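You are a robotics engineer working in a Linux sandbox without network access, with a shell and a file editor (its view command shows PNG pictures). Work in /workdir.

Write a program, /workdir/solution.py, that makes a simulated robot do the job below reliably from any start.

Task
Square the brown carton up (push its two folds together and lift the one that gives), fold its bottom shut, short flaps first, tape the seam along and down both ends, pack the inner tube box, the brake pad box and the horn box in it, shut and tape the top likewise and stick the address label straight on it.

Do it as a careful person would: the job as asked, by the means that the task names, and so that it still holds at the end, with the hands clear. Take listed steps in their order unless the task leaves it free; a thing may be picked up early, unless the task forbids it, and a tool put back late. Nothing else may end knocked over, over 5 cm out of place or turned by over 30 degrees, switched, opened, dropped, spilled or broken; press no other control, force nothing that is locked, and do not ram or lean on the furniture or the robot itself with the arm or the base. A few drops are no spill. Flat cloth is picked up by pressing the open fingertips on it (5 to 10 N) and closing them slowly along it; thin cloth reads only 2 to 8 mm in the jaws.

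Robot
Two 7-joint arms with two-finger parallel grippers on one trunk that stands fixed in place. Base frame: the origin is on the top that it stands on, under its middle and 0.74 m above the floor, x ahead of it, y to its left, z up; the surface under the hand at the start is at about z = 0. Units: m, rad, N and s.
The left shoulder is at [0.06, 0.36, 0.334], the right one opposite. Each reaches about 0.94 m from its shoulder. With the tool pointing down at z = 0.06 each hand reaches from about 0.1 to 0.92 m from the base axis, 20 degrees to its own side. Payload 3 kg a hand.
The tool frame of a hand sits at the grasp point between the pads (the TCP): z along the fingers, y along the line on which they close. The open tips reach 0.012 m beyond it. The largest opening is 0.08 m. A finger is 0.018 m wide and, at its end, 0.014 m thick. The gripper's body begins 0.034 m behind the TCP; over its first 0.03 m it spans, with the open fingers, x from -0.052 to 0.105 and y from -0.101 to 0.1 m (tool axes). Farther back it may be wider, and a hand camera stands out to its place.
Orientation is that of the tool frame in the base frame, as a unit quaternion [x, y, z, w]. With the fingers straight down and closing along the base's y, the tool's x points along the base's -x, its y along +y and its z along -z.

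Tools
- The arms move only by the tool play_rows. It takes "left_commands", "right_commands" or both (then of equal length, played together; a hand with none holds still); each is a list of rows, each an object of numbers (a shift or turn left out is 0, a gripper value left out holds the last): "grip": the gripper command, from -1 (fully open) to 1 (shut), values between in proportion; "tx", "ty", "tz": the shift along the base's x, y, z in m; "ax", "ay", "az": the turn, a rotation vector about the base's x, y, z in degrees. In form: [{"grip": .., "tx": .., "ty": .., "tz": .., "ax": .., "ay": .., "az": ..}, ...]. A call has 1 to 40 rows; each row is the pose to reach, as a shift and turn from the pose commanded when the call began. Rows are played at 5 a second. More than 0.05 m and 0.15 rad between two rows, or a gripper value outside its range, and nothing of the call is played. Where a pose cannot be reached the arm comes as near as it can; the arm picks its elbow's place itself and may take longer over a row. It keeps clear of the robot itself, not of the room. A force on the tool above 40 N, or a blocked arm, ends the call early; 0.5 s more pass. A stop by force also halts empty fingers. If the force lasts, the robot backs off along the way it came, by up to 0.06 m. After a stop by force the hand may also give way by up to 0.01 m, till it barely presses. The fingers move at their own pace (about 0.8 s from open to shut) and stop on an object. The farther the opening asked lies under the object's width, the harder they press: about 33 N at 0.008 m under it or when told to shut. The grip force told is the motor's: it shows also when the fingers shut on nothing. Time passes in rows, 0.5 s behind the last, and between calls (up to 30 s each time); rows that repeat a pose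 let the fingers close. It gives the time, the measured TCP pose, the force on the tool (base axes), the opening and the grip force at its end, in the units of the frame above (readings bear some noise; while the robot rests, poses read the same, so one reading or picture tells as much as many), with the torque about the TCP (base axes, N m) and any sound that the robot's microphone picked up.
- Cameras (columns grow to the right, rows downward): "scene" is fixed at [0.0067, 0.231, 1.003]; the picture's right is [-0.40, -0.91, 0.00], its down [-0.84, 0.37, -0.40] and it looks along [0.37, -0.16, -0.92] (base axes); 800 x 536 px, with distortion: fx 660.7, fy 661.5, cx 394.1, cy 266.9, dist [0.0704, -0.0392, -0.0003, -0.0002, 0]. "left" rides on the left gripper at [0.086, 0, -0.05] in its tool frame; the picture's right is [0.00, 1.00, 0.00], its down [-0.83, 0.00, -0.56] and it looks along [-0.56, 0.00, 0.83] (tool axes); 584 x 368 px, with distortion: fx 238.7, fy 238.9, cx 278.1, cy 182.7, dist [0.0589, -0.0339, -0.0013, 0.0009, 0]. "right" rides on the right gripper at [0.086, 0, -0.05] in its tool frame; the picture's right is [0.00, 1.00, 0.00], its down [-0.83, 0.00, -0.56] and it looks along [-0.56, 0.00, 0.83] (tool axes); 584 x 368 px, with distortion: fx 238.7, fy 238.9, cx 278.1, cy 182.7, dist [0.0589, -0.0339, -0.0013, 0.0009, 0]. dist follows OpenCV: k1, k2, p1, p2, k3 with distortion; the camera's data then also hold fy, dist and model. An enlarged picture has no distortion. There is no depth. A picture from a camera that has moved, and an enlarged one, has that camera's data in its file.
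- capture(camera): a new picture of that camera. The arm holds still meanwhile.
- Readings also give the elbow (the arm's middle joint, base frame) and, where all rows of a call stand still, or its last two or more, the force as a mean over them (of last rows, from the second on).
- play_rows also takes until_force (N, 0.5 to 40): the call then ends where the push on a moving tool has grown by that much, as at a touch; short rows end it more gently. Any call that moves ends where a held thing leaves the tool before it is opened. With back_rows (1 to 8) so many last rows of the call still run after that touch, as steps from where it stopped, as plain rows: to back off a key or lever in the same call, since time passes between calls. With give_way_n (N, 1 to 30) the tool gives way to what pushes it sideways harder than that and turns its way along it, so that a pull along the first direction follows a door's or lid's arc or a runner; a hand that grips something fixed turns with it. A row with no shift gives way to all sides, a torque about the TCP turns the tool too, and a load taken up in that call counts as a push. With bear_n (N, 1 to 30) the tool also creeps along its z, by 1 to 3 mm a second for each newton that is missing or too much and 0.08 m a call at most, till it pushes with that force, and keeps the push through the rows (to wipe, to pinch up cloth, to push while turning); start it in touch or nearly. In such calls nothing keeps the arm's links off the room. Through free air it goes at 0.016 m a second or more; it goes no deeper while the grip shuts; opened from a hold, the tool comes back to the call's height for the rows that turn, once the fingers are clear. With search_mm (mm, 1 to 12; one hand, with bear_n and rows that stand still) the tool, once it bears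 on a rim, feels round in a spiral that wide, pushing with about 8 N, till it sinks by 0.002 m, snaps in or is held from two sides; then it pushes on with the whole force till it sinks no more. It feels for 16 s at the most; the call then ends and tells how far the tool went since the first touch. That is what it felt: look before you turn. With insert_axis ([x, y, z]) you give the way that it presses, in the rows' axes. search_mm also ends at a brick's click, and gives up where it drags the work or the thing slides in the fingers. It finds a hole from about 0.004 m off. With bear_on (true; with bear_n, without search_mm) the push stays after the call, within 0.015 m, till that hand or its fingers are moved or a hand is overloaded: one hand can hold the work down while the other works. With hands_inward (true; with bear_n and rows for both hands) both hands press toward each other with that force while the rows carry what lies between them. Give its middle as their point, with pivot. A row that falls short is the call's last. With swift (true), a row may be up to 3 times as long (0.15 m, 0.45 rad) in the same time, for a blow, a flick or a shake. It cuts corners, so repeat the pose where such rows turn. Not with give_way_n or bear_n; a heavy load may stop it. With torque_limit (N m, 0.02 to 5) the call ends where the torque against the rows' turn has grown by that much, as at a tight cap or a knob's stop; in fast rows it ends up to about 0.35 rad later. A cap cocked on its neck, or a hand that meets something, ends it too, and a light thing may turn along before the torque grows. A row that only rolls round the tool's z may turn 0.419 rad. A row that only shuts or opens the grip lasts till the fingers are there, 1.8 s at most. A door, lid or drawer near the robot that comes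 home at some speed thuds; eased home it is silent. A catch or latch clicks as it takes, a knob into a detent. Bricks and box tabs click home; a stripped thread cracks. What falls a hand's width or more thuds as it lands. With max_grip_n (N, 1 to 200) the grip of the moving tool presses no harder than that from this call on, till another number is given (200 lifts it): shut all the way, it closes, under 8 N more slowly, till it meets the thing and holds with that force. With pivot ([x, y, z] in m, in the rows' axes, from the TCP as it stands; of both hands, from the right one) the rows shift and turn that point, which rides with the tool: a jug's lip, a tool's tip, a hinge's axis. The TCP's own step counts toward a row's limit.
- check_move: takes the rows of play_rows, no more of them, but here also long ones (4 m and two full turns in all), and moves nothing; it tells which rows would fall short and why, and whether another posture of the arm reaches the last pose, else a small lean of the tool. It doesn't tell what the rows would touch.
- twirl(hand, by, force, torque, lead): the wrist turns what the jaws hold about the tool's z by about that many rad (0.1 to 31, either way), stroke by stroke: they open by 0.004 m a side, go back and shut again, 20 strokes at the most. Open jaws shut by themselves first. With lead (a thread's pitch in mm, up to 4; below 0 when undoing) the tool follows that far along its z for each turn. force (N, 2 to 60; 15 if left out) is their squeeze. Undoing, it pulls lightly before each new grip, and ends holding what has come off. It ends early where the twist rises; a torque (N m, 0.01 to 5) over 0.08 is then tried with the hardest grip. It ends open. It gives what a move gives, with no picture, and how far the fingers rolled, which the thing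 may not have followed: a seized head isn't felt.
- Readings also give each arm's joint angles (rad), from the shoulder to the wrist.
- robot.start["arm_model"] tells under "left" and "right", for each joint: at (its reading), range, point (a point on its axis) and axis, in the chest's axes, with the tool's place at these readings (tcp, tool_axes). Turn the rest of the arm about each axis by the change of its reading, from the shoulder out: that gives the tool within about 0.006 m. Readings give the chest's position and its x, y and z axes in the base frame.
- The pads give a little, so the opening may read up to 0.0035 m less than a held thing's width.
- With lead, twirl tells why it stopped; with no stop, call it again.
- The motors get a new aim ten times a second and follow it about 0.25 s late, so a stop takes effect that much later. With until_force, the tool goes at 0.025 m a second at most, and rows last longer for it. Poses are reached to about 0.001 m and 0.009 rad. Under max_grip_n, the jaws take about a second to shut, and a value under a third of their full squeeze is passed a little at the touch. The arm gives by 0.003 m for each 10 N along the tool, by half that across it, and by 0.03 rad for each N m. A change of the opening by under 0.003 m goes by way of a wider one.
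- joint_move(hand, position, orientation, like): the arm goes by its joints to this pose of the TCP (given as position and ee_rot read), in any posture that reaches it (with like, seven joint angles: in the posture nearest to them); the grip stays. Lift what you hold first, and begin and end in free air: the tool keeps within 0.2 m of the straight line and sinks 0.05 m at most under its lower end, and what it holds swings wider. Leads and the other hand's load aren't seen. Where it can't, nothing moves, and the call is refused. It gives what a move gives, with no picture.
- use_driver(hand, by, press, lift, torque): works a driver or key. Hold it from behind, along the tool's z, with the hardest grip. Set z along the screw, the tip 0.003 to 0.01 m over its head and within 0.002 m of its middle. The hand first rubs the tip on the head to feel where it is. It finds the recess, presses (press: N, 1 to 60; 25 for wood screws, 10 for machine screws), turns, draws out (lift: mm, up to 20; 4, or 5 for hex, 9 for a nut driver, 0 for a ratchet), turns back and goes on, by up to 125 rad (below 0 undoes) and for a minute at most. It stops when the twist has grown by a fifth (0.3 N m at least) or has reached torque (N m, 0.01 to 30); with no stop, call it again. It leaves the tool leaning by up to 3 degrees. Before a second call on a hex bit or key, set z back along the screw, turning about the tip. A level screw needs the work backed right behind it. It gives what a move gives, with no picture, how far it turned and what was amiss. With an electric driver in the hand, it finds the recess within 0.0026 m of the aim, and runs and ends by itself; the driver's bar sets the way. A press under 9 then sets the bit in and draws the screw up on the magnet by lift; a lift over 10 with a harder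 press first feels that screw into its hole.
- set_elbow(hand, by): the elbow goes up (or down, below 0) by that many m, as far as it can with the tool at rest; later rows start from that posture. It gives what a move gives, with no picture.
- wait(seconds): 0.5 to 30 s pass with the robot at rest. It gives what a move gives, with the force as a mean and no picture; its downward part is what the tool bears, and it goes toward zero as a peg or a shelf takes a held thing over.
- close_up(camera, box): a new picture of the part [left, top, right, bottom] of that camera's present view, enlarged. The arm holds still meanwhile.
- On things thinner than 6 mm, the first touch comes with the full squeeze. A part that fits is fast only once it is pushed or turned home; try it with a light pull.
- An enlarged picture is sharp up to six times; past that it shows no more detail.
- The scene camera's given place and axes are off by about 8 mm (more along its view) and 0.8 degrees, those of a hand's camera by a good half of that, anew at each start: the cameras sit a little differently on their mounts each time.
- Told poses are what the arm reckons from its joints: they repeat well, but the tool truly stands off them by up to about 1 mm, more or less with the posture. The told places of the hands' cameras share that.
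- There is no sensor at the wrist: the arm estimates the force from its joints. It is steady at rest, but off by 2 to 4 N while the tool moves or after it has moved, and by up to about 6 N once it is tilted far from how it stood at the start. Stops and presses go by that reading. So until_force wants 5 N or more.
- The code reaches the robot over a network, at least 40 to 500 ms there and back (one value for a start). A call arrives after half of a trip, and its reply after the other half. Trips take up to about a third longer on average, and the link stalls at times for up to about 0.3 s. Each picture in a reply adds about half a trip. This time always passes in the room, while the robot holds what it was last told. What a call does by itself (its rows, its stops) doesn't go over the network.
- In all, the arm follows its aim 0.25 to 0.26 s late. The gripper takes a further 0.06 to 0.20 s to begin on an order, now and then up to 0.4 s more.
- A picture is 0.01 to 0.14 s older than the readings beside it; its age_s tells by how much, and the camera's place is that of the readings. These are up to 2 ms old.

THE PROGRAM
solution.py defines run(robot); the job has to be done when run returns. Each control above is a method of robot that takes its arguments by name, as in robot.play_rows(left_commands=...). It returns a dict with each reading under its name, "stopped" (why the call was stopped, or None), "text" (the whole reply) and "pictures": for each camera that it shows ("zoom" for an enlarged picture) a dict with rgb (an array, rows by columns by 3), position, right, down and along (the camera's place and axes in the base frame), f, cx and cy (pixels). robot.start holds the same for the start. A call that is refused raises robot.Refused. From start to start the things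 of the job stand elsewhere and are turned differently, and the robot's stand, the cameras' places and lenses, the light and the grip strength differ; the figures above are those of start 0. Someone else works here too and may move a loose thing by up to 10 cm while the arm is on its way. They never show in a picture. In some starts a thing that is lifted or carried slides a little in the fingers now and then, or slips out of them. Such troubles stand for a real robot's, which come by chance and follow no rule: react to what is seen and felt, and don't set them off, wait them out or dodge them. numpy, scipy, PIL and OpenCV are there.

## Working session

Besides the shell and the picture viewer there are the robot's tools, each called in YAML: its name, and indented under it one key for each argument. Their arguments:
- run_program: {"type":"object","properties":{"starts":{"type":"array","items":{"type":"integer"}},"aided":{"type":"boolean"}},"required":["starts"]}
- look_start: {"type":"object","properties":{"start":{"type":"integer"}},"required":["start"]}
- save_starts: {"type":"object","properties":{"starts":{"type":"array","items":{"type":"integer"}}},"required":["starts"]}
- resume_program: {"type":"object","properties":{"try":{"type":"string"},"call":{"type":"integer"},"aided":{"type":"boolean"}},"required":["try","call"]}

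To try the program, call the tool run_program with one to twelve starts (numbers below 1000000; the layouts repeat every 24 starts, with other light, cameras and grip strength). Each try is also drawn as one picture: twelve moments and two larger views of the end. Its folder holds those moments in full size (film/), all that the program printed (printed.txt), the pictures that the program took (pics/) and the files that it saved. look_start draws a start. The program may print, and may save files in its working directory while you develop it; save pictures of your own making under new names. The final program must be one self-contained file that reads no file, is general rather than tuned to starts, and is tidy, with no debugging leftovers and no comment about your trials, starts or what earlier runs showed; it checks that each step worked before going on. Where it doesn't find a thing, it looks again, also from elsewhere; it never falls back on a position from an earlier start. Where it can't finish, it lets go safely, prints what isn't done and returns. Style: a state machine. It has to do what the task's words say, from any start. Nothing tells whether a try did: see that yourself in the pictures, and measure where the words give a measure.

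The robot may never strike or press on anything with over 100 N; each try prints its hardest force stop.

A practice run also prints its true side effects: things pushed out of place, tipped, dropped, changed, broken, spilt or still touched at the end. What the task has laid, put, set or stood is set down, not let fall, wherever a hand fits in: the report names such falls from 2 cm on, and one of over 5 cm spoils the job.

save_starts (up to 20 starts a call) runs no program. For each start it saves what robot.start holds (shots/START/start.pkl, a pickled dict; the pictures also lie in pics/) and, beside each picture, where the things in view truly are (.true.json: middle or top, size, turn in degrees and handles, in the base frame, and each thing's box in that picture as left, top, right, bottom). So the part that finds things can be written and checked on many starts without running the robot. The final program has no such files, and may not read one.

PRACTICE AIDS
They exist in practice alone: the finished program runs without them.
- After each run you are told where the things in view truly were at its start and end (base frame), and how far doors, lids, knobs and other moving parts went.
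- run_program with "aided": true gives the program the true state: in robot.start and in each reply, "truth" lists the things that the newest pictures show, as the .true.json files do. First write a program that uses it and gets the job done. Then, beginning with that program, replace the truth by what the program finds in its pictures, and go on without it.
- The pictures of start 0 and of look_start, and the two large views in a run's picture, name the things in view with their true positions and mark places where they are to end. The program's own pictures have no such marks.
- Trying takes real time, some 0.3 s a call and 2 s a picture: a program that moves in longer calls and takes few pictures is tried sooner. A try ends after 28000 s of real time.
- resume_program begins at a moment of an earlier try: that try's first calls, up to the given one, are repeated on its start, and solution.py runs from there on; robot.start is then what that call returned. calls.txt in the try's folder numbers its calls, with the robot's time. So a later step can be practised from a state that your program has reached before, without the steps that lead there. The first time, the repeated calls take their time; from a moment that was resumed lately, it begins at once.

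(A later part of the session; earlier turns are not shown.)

```bash
cd /workdir; ls; wc -l src/*.py dev/*.py
```

```text
__pycache__
build.sh
dev
mk.sh
pics
runs
shots
solution.py
src
start0
tmp
   141 src/core.py
    32 src/devbase.py
   228 src/kin.py
   193 src/nav.py
   133 dev/core.py
   108 dev/dbg.py
    14 dev/e1.py
    24 dev/e2.py
    29 dev/e3.py
    26 dev/e4.py
    31 dev/e5.py
    20 dev/e6.py
    21 dev/e7.py
    32 dev/e8.py
    35 dev/e9.py
   103 dev/flaps.py
   227 dev/kin.py
   111 dev/mech.py
   166 dev/nav.py
    28 dev/pack.py
    93 dev/plan.py
     4 dev/x1.py
    43 dev/x10.py
    12 dev/x2.py
     7 dev/x3.py
    19 dev/x4.py
    11 dev/x5.py
    24 dev/x6.py
    21 dev/x7.py
    36 dev/x8.py
    44 dev/x9.py
    11 dev/y1.py
  2027 total
```

```bash
cd /workdir; cat src/core.py src/kin.py
```

```text
import math
import itertools
import numpy as np
import cv2
from scipy.spatial.transform import Rotation as Rot

X, Y, Z = np.eye(3)
HANDS = ("left", "right")
OPEN, SHUT = -1.0, 1.0
rad = math.radians


def vec(*a):
    return np.array(a, float)


def unit(v):
    v = np.asarray(v, float)
    return v / np.linalg.norm(v)


def turn(axis, angle):
    return Rot.from_rotvec(unit(axis) * angle).as_matrix()


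def rotvec(R):
    return Rot.from_matrix(R).as_rotvec()


def tool(z, x):
    """Tool axes with the fingers along z and the camera's side toward x."""
    z = unit(z)
    x = unit(np.asarray(x, float) - z * np.dot(x, z))
    return np.column_stack([x, np.cross(z, x), z])


def lean(side, tilt, x):
    """Axes of a tool that points down and leans by tilt degrees toward side."""
    return tool(-Z * math.cos(rad(tilt)) - side * math.sin(rad(tilt)), x)


def heading(degrees):
    return vec(math.cos(rad(degrees)), math.sin(rad(degrees)), 0)


def gap(width):
    """The gripper command for this opening."""
    return float(np.clip(1 - width / 0.04, -1, 1))


class Pose:
    def __init__(self, p, R, grip=None):
        self.p, self.R, self.grip = np.array(p, float), np.array(R, float), grip

    def moved(self, d, grip=None):
        return Pose(self.p + d, self.R, grip)

    def toward(self, other, t):
        R = Rot.from_rotvec(rotvec(other.R @ self.R.T) * t).as_matrix() @ self.R
        return Pose(self.p + (other.p - self.p) * t, R, other.grip)


CAM_AT = vec(0.086, 0, -0.05)
CAM_AXES = Rot.from_matrix(np.array([[0, 1, 0], [-0.827, 0, -0.5622], [-0.5622, 0, 0.827]]).T).as_matrix()


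def view_pose(target, side, tilt, distance):
    """The tool pose from which the hand's camera sees target, standing off the vertical by tilt degrees toward side."""
    along, right = lean(side, tilt, side)[:, 2], np.cross(side, Z)
    R = np.column_stack([right, np.cross(along, right), along]) @ CAM_AXES.T
    return Pose(target - distance * along - R @ CAM_AT, R)


class Arms:
    """Both arms, commanded by poses in the base frame."""

    def __init__(self, robot):
        self.robot = robot
        self.reply = robot.start
        self.aim = {h: self.pose(h) for h in HANDS}

    def pose(self, hand):
        return Pose(self.reply[hand + "_position"], Rot.from_quat(self.reply[hand + "_ee_rot"]).as_matrix())

    def force(self, hand):
        return np.array(self.reply[hand + "_wrist_force"])

    def width(self, hand):
        return self.reply[hand + "_width"]

    def joints(self, hand):
        return np.array(self.reply[hand + "_joint angles"])

    def sync(self, *hands):
        for h in hands or HANDS:
            self.aim[h] = self.pose(h)

    def rows(self, hand, poses):
        start, out = self.aim[hand], []
        for q in poses:
            row = dict(zip(("tx", "ty", "tz"), map(float, q.p - start.p)))
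            row.update(zip(("ax", "ay", "az"), map(float, np.degrees(rotvec(q.R @ start.R.T)))))
            if q.grip is not None:
                row["grip"] = float(q.grip)
            out.append(row)
        return out

    def play(self, paths, **options):
        """Play one pose a row; gives why it stopped, or None."""
        count = len(next(iter(paths.values())))
        for i in range(0, count, 40):
            args = {h + "_commands": self.rows(h, p[i:i + 40]) for h, p in paths.items()}
            self.reply = self.robot.play_rows(**args, **options)
            if self.reply["stopped"]:
                self.sync()
                return self.reply["stopped"]
            short = [key for key in self.reply if "out of reach" in key]
            if short:
                self.sync(*paths)
                return short[0]
            for h, p in paths.items():
                self.aim[h] = p[i:i + 40][-1]
        return None

    def move(self, step=0.04, spin=0.13, hold=0, left=None, right=None, **options):
        """Go through waypoints on straight lines, both hands in step."""
        ways = {h: w if isinstance(w, list) else [w] for h, w in (("left", left), ("right", right)) if w is not None}
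        paths = dense({h: [self.aim[h]] + w for h, w in ways.items()}, step, spin)
        paths = {h: p[1:] + p[-1:] * hold for h, p in paths.items()}
        return self.play(paths, **options)

    def grip(self, hand, value, **options):
        return self.play({hand: [self.aim[hand].moved(0, value)]}, **options)

    def swing(self, hand, pose, like=None):
        args = dict(hand=hand, position=pose.p.tolist(), orientation=Rot.from_matrix(pose.R).as_quat().tolist())
        if like is not None:
            args["like"] = [float(a) for a in like]
        self.reply = self.robot.joint_move(**args)
        self.aim[hand] = self.pose(hand) if self.reply["stopped"] else Pose(pose.p, pose.R)
        return self.reply["stopped"]


# Arm geometry. Joint readings are mapped onto the usual link frames of the arm.
SHOULDER = {"left": vec(0.06, 0.36, 0.334), "right": vec(0.06, -0.36, 0.334)}
UPPER, FORE, CRANK, WRIST, HAND = 0.316, 0.384, 0.0825, 0.088, 0.2072
JOINT_LO = vec(-2.862, -1.728, -2.862, 0.105, -2.862, -0.2, -3.648)
JOINT_HI = vec(2.862, 1.728, 2.862, 3.037, 2.862, 3.124, 2.077)
PARKED = vec(-0.42, -0.3, 0, 2.18, 0, 1.26, -0.42)
MIRROR, FLIP = np.diag([1.0, -1.0, 1.0]), np.diag([-1.0, 1.0, -1.0])


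def _rot(axis, q):
    c, s = np.cos(q), np.sin(q)
    R = np.zeros(np.shape(q) + (3, 3))
    i, j = (axis + 1) % 3, (axis + 2) % 3
    R[..., axis, axis] = 1
    R[..., i, i], R[..., i, j], R[..., j, i], R[..., j, j] = c, -s, s, c
    return R


def links(q):
    """Origin and axes of the right arm's seven links and of its tool, from the shoulder, for q (..., 7)."""
    o = np.zeros(q.shape[:-1] + (3,))
    R1 = _rot(2, q[..., 0])
    R2 = R1 @ _rot(1, q[..., 1])
    R3 = R2 @ _rot(2, q[..., 2])
    elbow = R3 @ vec(CRANK, 0, UPPER)
    R4 = R3 @ _rot(1, q[..., 3])
    wrist = elbow + R4 @ vec(-CRANK, 0, FORE)
    R5 = R4 @ _rot(2, q[..., 4])
    R6 = R5 @ _rot(1, q[..., 5] - math.pi)
    flange = wrist + R6 @ vec(WRIST, 0, 0)
    R7 = R6 @ _rot(2, -q[..., 6]) @ FLIP
    return [(o, R1), (o, R2), (o, R3), (elbow, R4), (wrist, R5), (wrist, R6), (flange + R7[..., 2] * HAND, R7)]


def as_right(hand, pose):
    """A tool pose from the shoulder; the left arm's is mirrored so that one model serves both."""
    p, R = pose.p - SHOULDER[hand], pose.R
    return (MIRROR @ p, MIRROR @ R @ MIRROR) if hand == "left" else (p, R)


def forward(hand, q):
    p, R = links(np.asarray(q, float))[-1]
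    if hand == "left":
        p, R = MIRROR @ p, MIRROR @ R @ MIRROR
    return Pose(p + SHOULDER[hand], R)


def follow(hand, q, poses):
    """The joints (len(poses), n, 7) along a tool path from n start postures, moving the joints least."""
    out = []
    for pose in poses:
        p, R = as_right(hand, pose)
        for _ in range(3):
            L = links(q)
            tcp, axes = L[-1]
            spin = np.stack([M[..., k] for (_, M), k in zip(L, (2, 1, 2, 1, 2, 1, 2))], -2)
            arms = tcp[:, None] - np.stack([o for o, _ in L], -2)
            J = np.concatenate([np.cross(spin, arms), spin], -1)
            error = np.concatenate([p - tcp, 0.5 * np.cross(axes, R[None], axis=1).sum(-1)], -1)
            step = np.linalg.solve(J.swapaxes(1, 2) @ J + 1e-5 * np.eye(6), error[..., None])
            q = q + np.clip((J @ step)[..., 0], -0.4, 0.4)
        lost = np.linalg.norm(links(q)[-1][0] - p, axis=-1) > 0.002
        q = np.where(lost[:, None], JOINT_HI + 1, q)
        out.append(q)
    return np.array(out)


def postures(hand, pose, spacing=0.04):
    """The joint solutions (n, 7) for a tool pose, sampled along the last joint."""
    p, R = as_right(hand, pose)
    q7 = np.arange(JOINT_LO[6], JOINT_HI[6], spacing)
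    R6 = R @ FLIP @ _rot(2, q7)
    wrist = p - HAND * R[:, 2] - WRIST * R6[..., 0]
    la, lb = math.hypot(CRANK, UPPER), math.hypot(CRANK, FORE)
    out = []
    with np.errstate(invalid="ignore"):
        q4 = math.atan2(CRANK, UPPER) + math.atan2(CRANK, FORE) + np.arccos(
            (np.sum(wrist ** 2, -1) - la ** 2 - lb ** 2) / (2 * la * lb))
        v4 = _rot(1, -q4) @ vec(CRANK, 0, UPPER) + vec(-CRANK, 0, FORE)
        v6 = np.einsum("nij,ni->nj", R6, wrist)
        mid, half = np.arctan2(-v6[:, 0], v6[:, 2]), np.arccos(v4[:, 2] / np.hypot(v6[:, 0], v6[:, 2]))
        for b in (mid + half, mid - half):
            w = np.einsum("nij,nj->ni", _rot(1, b), v6)
            q5 = np.arctan2(0, v4[:, 0]) - np.arctan2(w[:, 1], w[:, 0])
            R3 = R6 @ _rot(1, -b) @ _rot(2, -q5) @ _rot(1, -q4)
            for s in (1, -1):
                q = np.stack([np.arctan2(s * R3[:, 1, 2], s * R3[:, 0, 2]), s * np.arccos(np.clip(R3[:, 2, 2], -1, 1)),
                              np.arctan2(s * R3[:, 2, 1], -s * R3[:, 2, 0]), q4, q5, b + math.pi, q7], -1)
                out.append(JOINT_LO + (q - JOINT_LO) % (2 * math.pi))
    out = np.concatenate(out)
    return out[np.all(out <= JOINT_HI, -1)]


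# Balls (x, y, z, radius) that cover the links; keyed by the link's number, 6 is the hand.
BALLS = {
    0: [(0, 0, -0.28, 0.1), (0, 0, -0.19, 0.07), (0, 0, -0.11, 0.07), (0, 0.068, 0, 0.07), (0, -0.068, 0, 0.07)],
    2: [(0, 0, 0.09, 0.07), (0, 0, 0.16, 0.062), (0, 0, 0.22, 0.062), (0.04, 0, 0.28, 0.07),
        (CRANK, 0.055, UPPER, 0.06), (CRANK, -0.055, UPPER, 0.06)],
    3: [(-0.05, 0, 0.04, 0.068), (-CRANK, 0, 0.11, 0.06), (-CRANK, 0, 0.17, 0.058)],
    4: [(0, 0.05, -0.16, 0.04), (0, 0.075, -0.11, 0.038), (0, 0.08, -0.06, 0.04), (0, 0.07, 0, 0.055)],
    5: [(0, 0, 0, 0.052), (0.045, 0, 0, 0.05), (WRIST, 0, 0.04, 0.047), (WRIST, 0, -0.02, 0.047),
        (WRIST, 0, -0.07, 0.047)],
    6: [(0, y, z, 0.025) for y in (-0.082, -0.04, 0, 0.04, 0.082) for z in (-0.055, -0.09)]
    + [(0.092, 0, -0.067, 0.025), (0.055, 0, -0.085, 0.012), (-0.04, 0, -0.064, 0.024),
       (-0.06, 0.06, -0.125, 0.022), (-0.06, -0.06, -0.125, 0.022)],
}
FINGER_BALLS = [(0, y, 0, 0.014) for y in (-0.047, 0, 0.047)]
POLE = np.array([(0.018 - 0.2 * z, 0, z, 0.022) for z in np.arange(0.09, 1.0, 0.035)]
                + [(x, 0, 0.06, 0.045) for x in (-0.05, 0, 0.05)])


def balls(hand, q, load=()):
    """Centres (..., n, 3), radii and link numbers of an arm's balls; those of a load count as link 7."""
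    L, centres, radii, owner = links(q), [], [], []
    for k, group in list(BALLS.items()) + ([(7, load)] if len(load) else []):
        b = np.array(group, float)
        if hand == "left" and k == 7:
            b[:, 1] *= -1
        o, R = L[min(k, 6)]
        centres.append(o[..., None, :] + b[:, :3] @ R.swapaxes(-1, -2))
        radii.append(b[:, 3])
        owner.append(np.full(len(b), k))
    centres = np.concatenate(centres, -2)
    if hand == "left":
        centres = centres @ MIRROR
    return centres + SHOULDER[hand], np.concatenate(radii), np.concatenate(owner)


def ball_gap(a, ra, b, rb):
    square = (a * a).sum(-1)[..., None] + (b * b).sum(-1)[..., None, :] - 2 * a @ b.swapaxes(-1, -2)
    return (np.sqrt(np.maximum(square, 0)) - ra[:, None] - rb).min((-1, -2))


class Block:
    """A box in the room: its middle, its axes and its size."""

    def __init__(self, p, R, size):
        self.p, self.R, self.size = np.array(p, float), np.array(R, float), np.array(size, float)

    def at(self, *local):
        return self.p + self.R @ vec(*local)

    def distance(self, points):
        d = np.abs((points - self.p) @ self.R) - self.size / 2
        return np.linalg.norm(np.maximum(d, 0), axis=-1) + np.minimum(d.max(-1), 0)


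def _skin(lo, hi, spacing=0.02):
    grid = np.stack(np.meshgrid(*[np.linspace(a, b, 2 + int((b - a) / spacing)) for a, b in zip(lo, hi)]), -1)
    grid = grid.reshape(-1, 3)
    return grid[((grid == lo) | (grid == hi)).any(1)]


HAND_PARTS = np.array([((-0.02, -0.103, -0.112), (0.02, 0.103, -0.034)),
                       ((-0.052, -0.018, -0.083), (-0.02, 0.018, -0.045)),
                       ((0.075, -0.018, -0.085), (0.11, 0.018, -0.05))])
HAND_SKIN = np.concatenate([_skin(lo, hi) for lo, hi in HAND_PARTS])
FINGER_SKIN = _skin((-0.009, 0, -0.03), (0.009, 0.014, 0.012))


def hand_room(poses, blocks, touching=()):
    """The room between the hand and the things along a path; the fingers may touch the things named."""
    body = np.array([q.p + HAND_SKIN @ q.R.T for q in poses])
    fingers = []
    for q in poses:
        finger = FINGER_SKIN + Y * (0.04 if q.grip is None else 0.02 * (1 - q.grip))
        fingers.append(q.p + np.concatenate([finger, finger @ MIRROR]) @ q.R.T)
    whole = np.concatenate([body, fingers], 1)
    room = {"hand at table": body[..., 2].min()}
    for name, block in blocks.items():
        room["hand at " + name] = block.distance(body if name in touching else whole).min()
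    return room


def hands_apart(plan):
    """The least room between the two hands' bodies at the waypoints of a plan."""
    if len(plan) < 2:
        return 1.0
    points = np.array([(a.p + HAND_SKIN @ a.R.T - b.p) @ b.R for a, b in zip(*plan.values())])
    return min(Block((lo + hi) / 2, np.eye(3), hi - lo).distance(points).min() for lo, hi in HAND_PARTS)


def clearances(hand, q, blocks, others=None, load=(), free=False):
    """How much room (m) postures q (..., 7) leave, by kind; a joint's distance to its stop counts at 0.2 m/rad."""
    c, r, k = balls(hand, q, load)

    def pair(one, two):
        return ball_gap(c[..., one, :], r[one], c[..., two, :], r[two])

    moving, arm = k > 0, (k > 0) & (k < 6)
    room = {"joints": 0.2 * np.minimum(q - JOINT_LO, JOINT_HI - q).min(-1),
            "self": np.minimum(np.minimum(pair(k >= 4, k == 0), pair(k >= 6, (k == 2) | (k == 3))) - 0.01,
                               pair(k >= 6, k == 4) + 0.015),
            "pole": ball_gap(c[..., moving, :], r[moving], POLE[:, :3], POLE[:, 3]),
            "table": (c[..., arm, 2] - r[arm]).min(-1) - 0.02,
            "wall": (0.74 - c[..., 0] - r).min(-1)}
    coarse = moving if free else arm
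    for name, block in blocks.items():
        room[name] = (block.distance(c[..., coarse, :]) - r[coarse]).min(-1)
    if others is not None:
        room["other arm"] = ball_gap(c[..., moving, :], r[moving], *others) - 0.01
    return room


def least(room):
    return np.min(list(room.values()), 0)


def dense(plan, step=0.04, spin=0.13):
    """Tool paths cut into short steps, the same number for both hands."""
    out = {h: [ways[0]] for h, ways in plan.items()}
    for i in range(1, max(map(len, plan.values()))):
        legs = {h: (out[h][-1], ways[min(i, len(ways) - 1)]) for h, ways in plan.items()}
        n = max(max(np.linalg.norm(a.p - b.p) / step, np.linalg.norm(rotvec(b.R @ a.R.T)) / spin)
                for a, b in legs.values())
        n = max(1, math.ceil(n - 1e-6))
        for h, (a, b) in legs.items():
            out[h] += [a.toward(b, (k + 1) / n) for k in range(n)]
    return out


def arms_apart(left, right, loads):
    """The room between the arms in these postures; what is left between the hands themselves does not count."""
    (a, ra, ka), (b, rb, kb) = balls("left", left, loads["left"]), balls("right", right, loads["right"])
    return np.minimum(ball_gap(a[..., (ka > 0) & (ka != 6), :], ra[(ka > 0) & (ka != 6)], b, rb),
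                      ball_gap(a[..., ka == 6, :], ra[ka == 6], b[..., kb != 6, :], rb[kb != 6])) - 0.01
```

```bash
cd /workdir; cat src/nav.py src/devbase.py dev/y1.py
```

```text
class Trouble(Exception):
    """A step did not work."""


def other(hand):
    return HANDS[hand == "left"]


def nearest(postures, chains):
    return np.linalg.norm(postures[:, None] - np.array([chain[-1] for chain in chains]), axis=-1).argmin(1)


class Mover(Arms):
    """Arms that know the room: they choose postures and swing between them without touching anything."""

    def __init__(self, robot):
        super().__init__(robot)
        self.blocks = {}
        self.load = {h: [] for h in HANDS}
        self.busy = set()
        self.random = np.random.default_rng(0)

    def others(self, hand):
        h = other(hand)
        return balls(h, self.joints(h), self.load[h] + FINGER_BALLS)[:2]

    def free_room(self, hand, q):
        """The room (..., kinds) that postures leave in free air, fingers and load included."""
        load = self.load[hand] + FINGER_BALLS
        c, r, _ = balls(hand, q, load)
        room = clearances(hand, q, self.blocks, self.others(hand), load, free=True)
        room["joints"], room["self"] = room["joints"] + 0.02, room["self"] + 0.01
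        return np.stack(list(room.values()) + [(c[..., 5:, 2] - r[5:]).min(-1)], -1)

    def fit(self, hand, path, blocks, others, until):
        """Some unlike ways (steps, n, 7) for an arm to follow a tool path, and the room that each leaves."""
        q = postures(hand, path[0], 0.06)
        q = q[least(clearances(hand, q, blocks, others, self.load[hand])) > -0.02] if len(q) else q
        if not len(q):
            return None, np.full(1, -1.0)
        track = follow(hand, q, path)
        room = clearances(hand, track, blocks, others, self.load[hand])
        if others is not None:
            room["other arm"][until:] = 1
        room = least(room).min(0)
        keep = []
        for i in np.argsort(-room):
            if len(keep) < 12 and all(np.abs(q[i] - q[k]).max() > 0.12 for k in keep):
                keep.append(i)
        return track[:, keep], room[keep]

    def choose(self, options, touching=(), instead=None, enough=0.025, tries=12, shared=None):
        """The best of several plans, each a tool path for one hand or both; earlier plans win a tie.

        Gives the room that it leaves, the plan and the postures along it. The fingers may touch the
        things named in touching, and instead replaces blocks (None: leaves one out). A busy arm stays
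        where it is, with shared for only so many waypoints.
        """
        blocks = {name: block for name, block in {**self.blocks, **(instead or {})}.items() if block is not None}
        ranked = [(min([3 * min(hand_room(w, blocks, touching).values()) for w in dense(plan).values()]
                       + [1.5 * hands_apart(plan)]), plan) for plan in options]
        ranked.sort(key=lambda entry: -min(entry[0], enough))
        best = (-1.0, None, None)
        for limit, plan in ranked[:tries]:
            if min(limit, enough) <= best[0]:
                break
            tracks, room, cost = {}, np.full((1, 1), limit), 0
            for hand, path in dense(plan).items():
                others = None if other(hand) in plan else self.others(hand) if other(hand) in self.busy \
                    else balls(other(hand), PARKED, FINGER_BALLS)[:2]
                until = len(dense({hand: plan[hand][:shared]})[hand])
                tracks[hand], margin = self.fit(hand, path, blocks, others, until)
                shape = (-1, 1) if hand == "left" else (1, -1)
                room = np.minimum(room, margin.reshape(shape))
                if room.max() <= best[0]:
                    break
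                cost = cost + np.linalg.norm(tracks[hand][0] - self.joints(hand), axis=1).reshape(shape)
            else:
                if len(plan) > 1:
                    apart = arms_apart(tracks["left"][:, :, None], tracks["right"][:, None], self.load)
                    room = np.minimum(room, apart.min(0))
                pick = np.unravel_index((np.minimum(room, enough) + 0.2 * room - 0.002 * cost).argmax(), room.shape)
                if room[pick] > best[0]:
                    best = (min(room[pick], enough), plan, {h: t[:, pick[HANDS.index(h)]] for h, t in tracks.items()})
        return best

    def line_free(self, hand, a, b, need):
        """Whether straight joint paths from a to b (both (..., 7)) leave the room needed."""
        t = np.linspace(0, 1, 25).reshape((-1,) + (1,) * max(np.ndim(a), np.ndim(b)))
        q = a + (b - a) * t
        tcp = links(q)[-1][0]
        stray = np.linalg.norm(tcp - tcp[0] - (tcp[-1] - tcp[0]) * t, axis=-1).max(0) > 0.19
        sinks = tcp[..., 2].min(0) < np.minimum(tcp[0, ..., 2], tcp[-1, ..., 2]) - 0.045
        return ~stray & ~sinks & (self.free_room(hand, q) >= need).all((0, -1))

    def route(self, hand, goal, wish):
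        """Postures to swing through, the goal last: two trees of straight legs grow till they meet."""
        start = self.joints(hand)
        need = np.minimum(wish, self.free_room(hand, np.array([start, goal])).min(0) - 0.003)
        if self.line_free(hand, start, goal, need):
            return [goal]
        trees = [[[start]], [[goal]]]
        for i in range(80):
            grown, facing = trees[i % 2], trees[1 - i % 2]
            need = np.minimum(need, wish + 0.005 - i / 4000)
            aims = start + (goal - start) * self.random.uniform(0, 1, (40, 1))
            aims = np.clip(aims + self.random.normal(0, 0.5 + i / 80, (40, 7)), JOINT_LO + 0.1, JOINT_HI - 0.1)
            stems = [grown[k] for k in nearest(aims, grown)]
            roots = np.array([chain[-1] for chain in stems])
            tips = roots + (aims - roots) * self.random.uniform(0.1, 0.7, (40, 1))
            good = self.line_free(hand, roots, tips, need) & (self.free_room(hand, tips) > need + 0.005).all(-1)
            new = [stems[k] + [tips[k]] for k in np.flatnonzero(good)]
            if not new:
                continue
            grown += new
            mates = [facing[k] for k in nearest(tips[good], facing)]
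            met = self.line_free(hand, tips[good], np.array([chain[-1] for chain in mates]), need)
            found = [self.shorten(hand, (new[k] + mates[k][::-1])[::-1 if i % 2 else 1], need)
                     for k in np.flatnonzero(met)[:5]]
            if found:
                return min(found, key=lambda c: np.linalg.norm(np.diff(c, axis=0), axis=1).sum() + len(c))[1:]
        return None

    def shorten(self, hand, chain, need):
        out, i = [chain[0]], 0
        while i < len(chain) - 1:
            free = self.line_free(hand, chain[i], np.array(chain[i + 1:]), need)
            i += 1 + max(np.flatnonzero(free), default=0)
            out.append(chain[i])
        return out

    def travel(self, hand, pose, goal):
        """Swing through free air to a pose, in the posture goal."""
        if np.abs(goal - self.joints(hand)).max() < 0.25 and np.linalg.norm(pose.p - self.aim[hand].p) < 0.03:
            return self.go(**{hand: pose.moved(0)})
        for wish in (0.028, 0.04, 0.05, 0.025):
            chain = self.route(hand, goal, wish)
            try:
                for q in chain or ():
                    self.check(self.swing(hand, pose if q is chain[-1] else forward(hand, q), q))
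                if chain:
                    return
            except self.robot.Refused:
                self.sync(hand)
            if other(hand) not in self.busy and not self.parked(other(hand)):
                self.busy.add(hand)
                try:
                    self.park(other(hand))
                finally:
                    self.busy.discard(hand)
            else:
                self.move(**{hand: self.aim[hand].moved(0.03 * Z)})
        raise Trouble("the %s arm finds no way" % hand)

    def check(self, stop):
        if stop:
            raise Trouble(stop)

    def go(self, **how):
        """A move that has to reach its end."""
        self.check(self.move(**how))

    def parked(self, hand):
        return np.abs(self.joints(hand) - PARKED).max() < 0.2

    def park(self, hand):
        if not self.parked(hand):
            self.travel(hand, forward(hand, PARKED), PARKED)

    def enter(self, plan, tracks):
        """Bring the hands to the start of a plan, the one first that has more room there."""
        room = {h: ball_gap(*balls(h, t[::3], self.load[h])[:2], *self.others(h)) for h, t in tracks.items()}
        order = sorted(plan, key=lambda h: -room[h][0])
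        first = order[0]
        if other(first) not in self.busy and (room[first][0] if len(plan) > 1 else room[first].min()) < 0.05:
            self.park(other(first))
        self.travel(first, plan[first][0], tracks[first][0])
        if len(plan) > 1:
            self.busy.add(first)
            try:
                self.travel(order[1], plan[order[1]][0], tracks[order[1]][0])
            finally:
                self.busy.discard(first)

    def approach(self, options, need=0.0, **limits):
        """Go to the start of the best plan, in postures that can follow it; gives that plan."""
        room, plan, tracks = self.choose(options, **limits)
        if room < need:
            raise Trouble("it is out of reach")
        self.enter(plan, tracks)
        return plan


np.set_printoptions(precision=3, suppress=True, linewidth=200)
import pickle as _pk, traceback as _tb
def truth(r): return {t['name']:t for t in r.get('truth',[])}
class Logged:
    def __init__(s,robot): s._r=robot; s.start=robot.start; s.Refused=robot.Refused; s.dry=getattr(type(robot),'dry_',False); s.log=[('start',{},{k:v for k,v in robot.start.items() if k!='pictures'})]
    def __getattr__(s,n):
        def call(**k):
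            try: r=getattr(s._r,n)(**k)
            except s.Refused as e:
                print('REFUSED',n,k.get('hand',''),np.round(k.get('like',0),2),e); s.log.append(('refused',k,{})); raise
            s.log.append((n,k,{q:v for q,v in r.items() if q!='pictures'}))
            for q in r:
                if 'out of reach' in q: print('SHORT',q[:10],r[q])
            return r
        return call
def why(a,total,index,plan,tracks,touching=(),instead=None):
    blocks={n:b for n,b in {**a.blocks,**(instead or {})}.items() if b is not None}
    s='  plan #%d %.0f'%(index,1e3*total)+(' apart %.0f arms %.0f'%(1e3*hands_apart(plan),1e3*arms_apart(tracks['left'],tracks['right'],a.load).min()) if len(plan)>1 else '')
    for hand,Q in tracks.items():
        room=clearances(hand,Q,blocks,a.others(hand) if len(plan)==1 and other(hand) in a.busy else None,a.load[hand])
        k=sorted(room,key=lambda n:room[n].min())[:2]; hr=hand_room(dense(plan)[hand],blocks,touching); h=min(hr,key=hr.get)
        s+=' |%s '%hand[0]+' '.join('%s %.0f@%d/%d'%(n,1e3*room[n].min(),room[n].argmin(),len(Q)) for n in k)+' %s %.0f'%(h,1e3*hr[h])
    return s
def run(robot):
    L=Logged(robot)
    try: main(L)
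    except Exception as e:
        f=_tb.extract_tb(e.__traceback__); print('CRASH',repr(e),[(x.name,x.lineno) for x in f[1:]])
    finally:
        if not L.dry: _pk.dump(L.log,open('log.pkl','wb'))
SURVEY = {"left": [((0.33, 0.45), 180, -5), ((0.28, 0.3), 0, 27), ((0.32, 0.1), 90, 25), ((0.34, 0.05), 180, 15)],
          "right": [((0.33, -0.38), 180, -5), ((0.28, -0.2), 0, 27), ((0.32, -0.05), -90, 25), ((0.34, -0.05), 180, 15)]}
def main(robot):
    a=Mover(robot)
    a.blocks={'leaflet':Block((.64,-.05,.1),np.eye(3),(.22,.7,.34)),'things':Block((.3,.1,0),np.eye(3),(.7,1.4,.2))}
    a.move(**{h:a.aim[h].moved(Z*max(.01,.38-a.aim[h].p[2]),OPEN) for h in HANDS})
    for h in HANDS[::-1]:
        for xy,side,tilt in SURVEY[h]:
            opts=[{h:[view_pose(vec(*xy,0),heading(side+d),tilt,.45)]} for d in (0,20,-20,40,-40)]
            room,plan,tr=a.choose(opts); print(why(a,room,opts.index(plan),plan,tr)) if robot.dry else 0
            a.enter(plan,tr); robot.capture(camera=h)
```

```bash
cd /workdir; cat mk.sh; ./mk.sh src/core.py src/kin.py src/nav.py src/devbase.py dev/y1.py; tail -5 solution.py | cut -c1-100; ls runs | tail -3
```

```text
#!/bin/sh
# usage: ./mk.sh files...  -> solution.py
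cd /workdir && cat "$@" > solution.py
    for h in HANDS[::-1]:
        for xy,side,tilt in SURVEY[h]:
            opts=[{h:[view_pose(vec(*xy,0),heading(side+d),tilt,.45)]} for d in (0,20,-20,40,-40)]
            room,plan,tr=a.choose(opts); print(why(a,room,opts.index(plan),plan,tr)) if robot.dry el
            a.enter(plan,tr); robot.capture(camera=h)
038_start12
039_start12
040_start12
```

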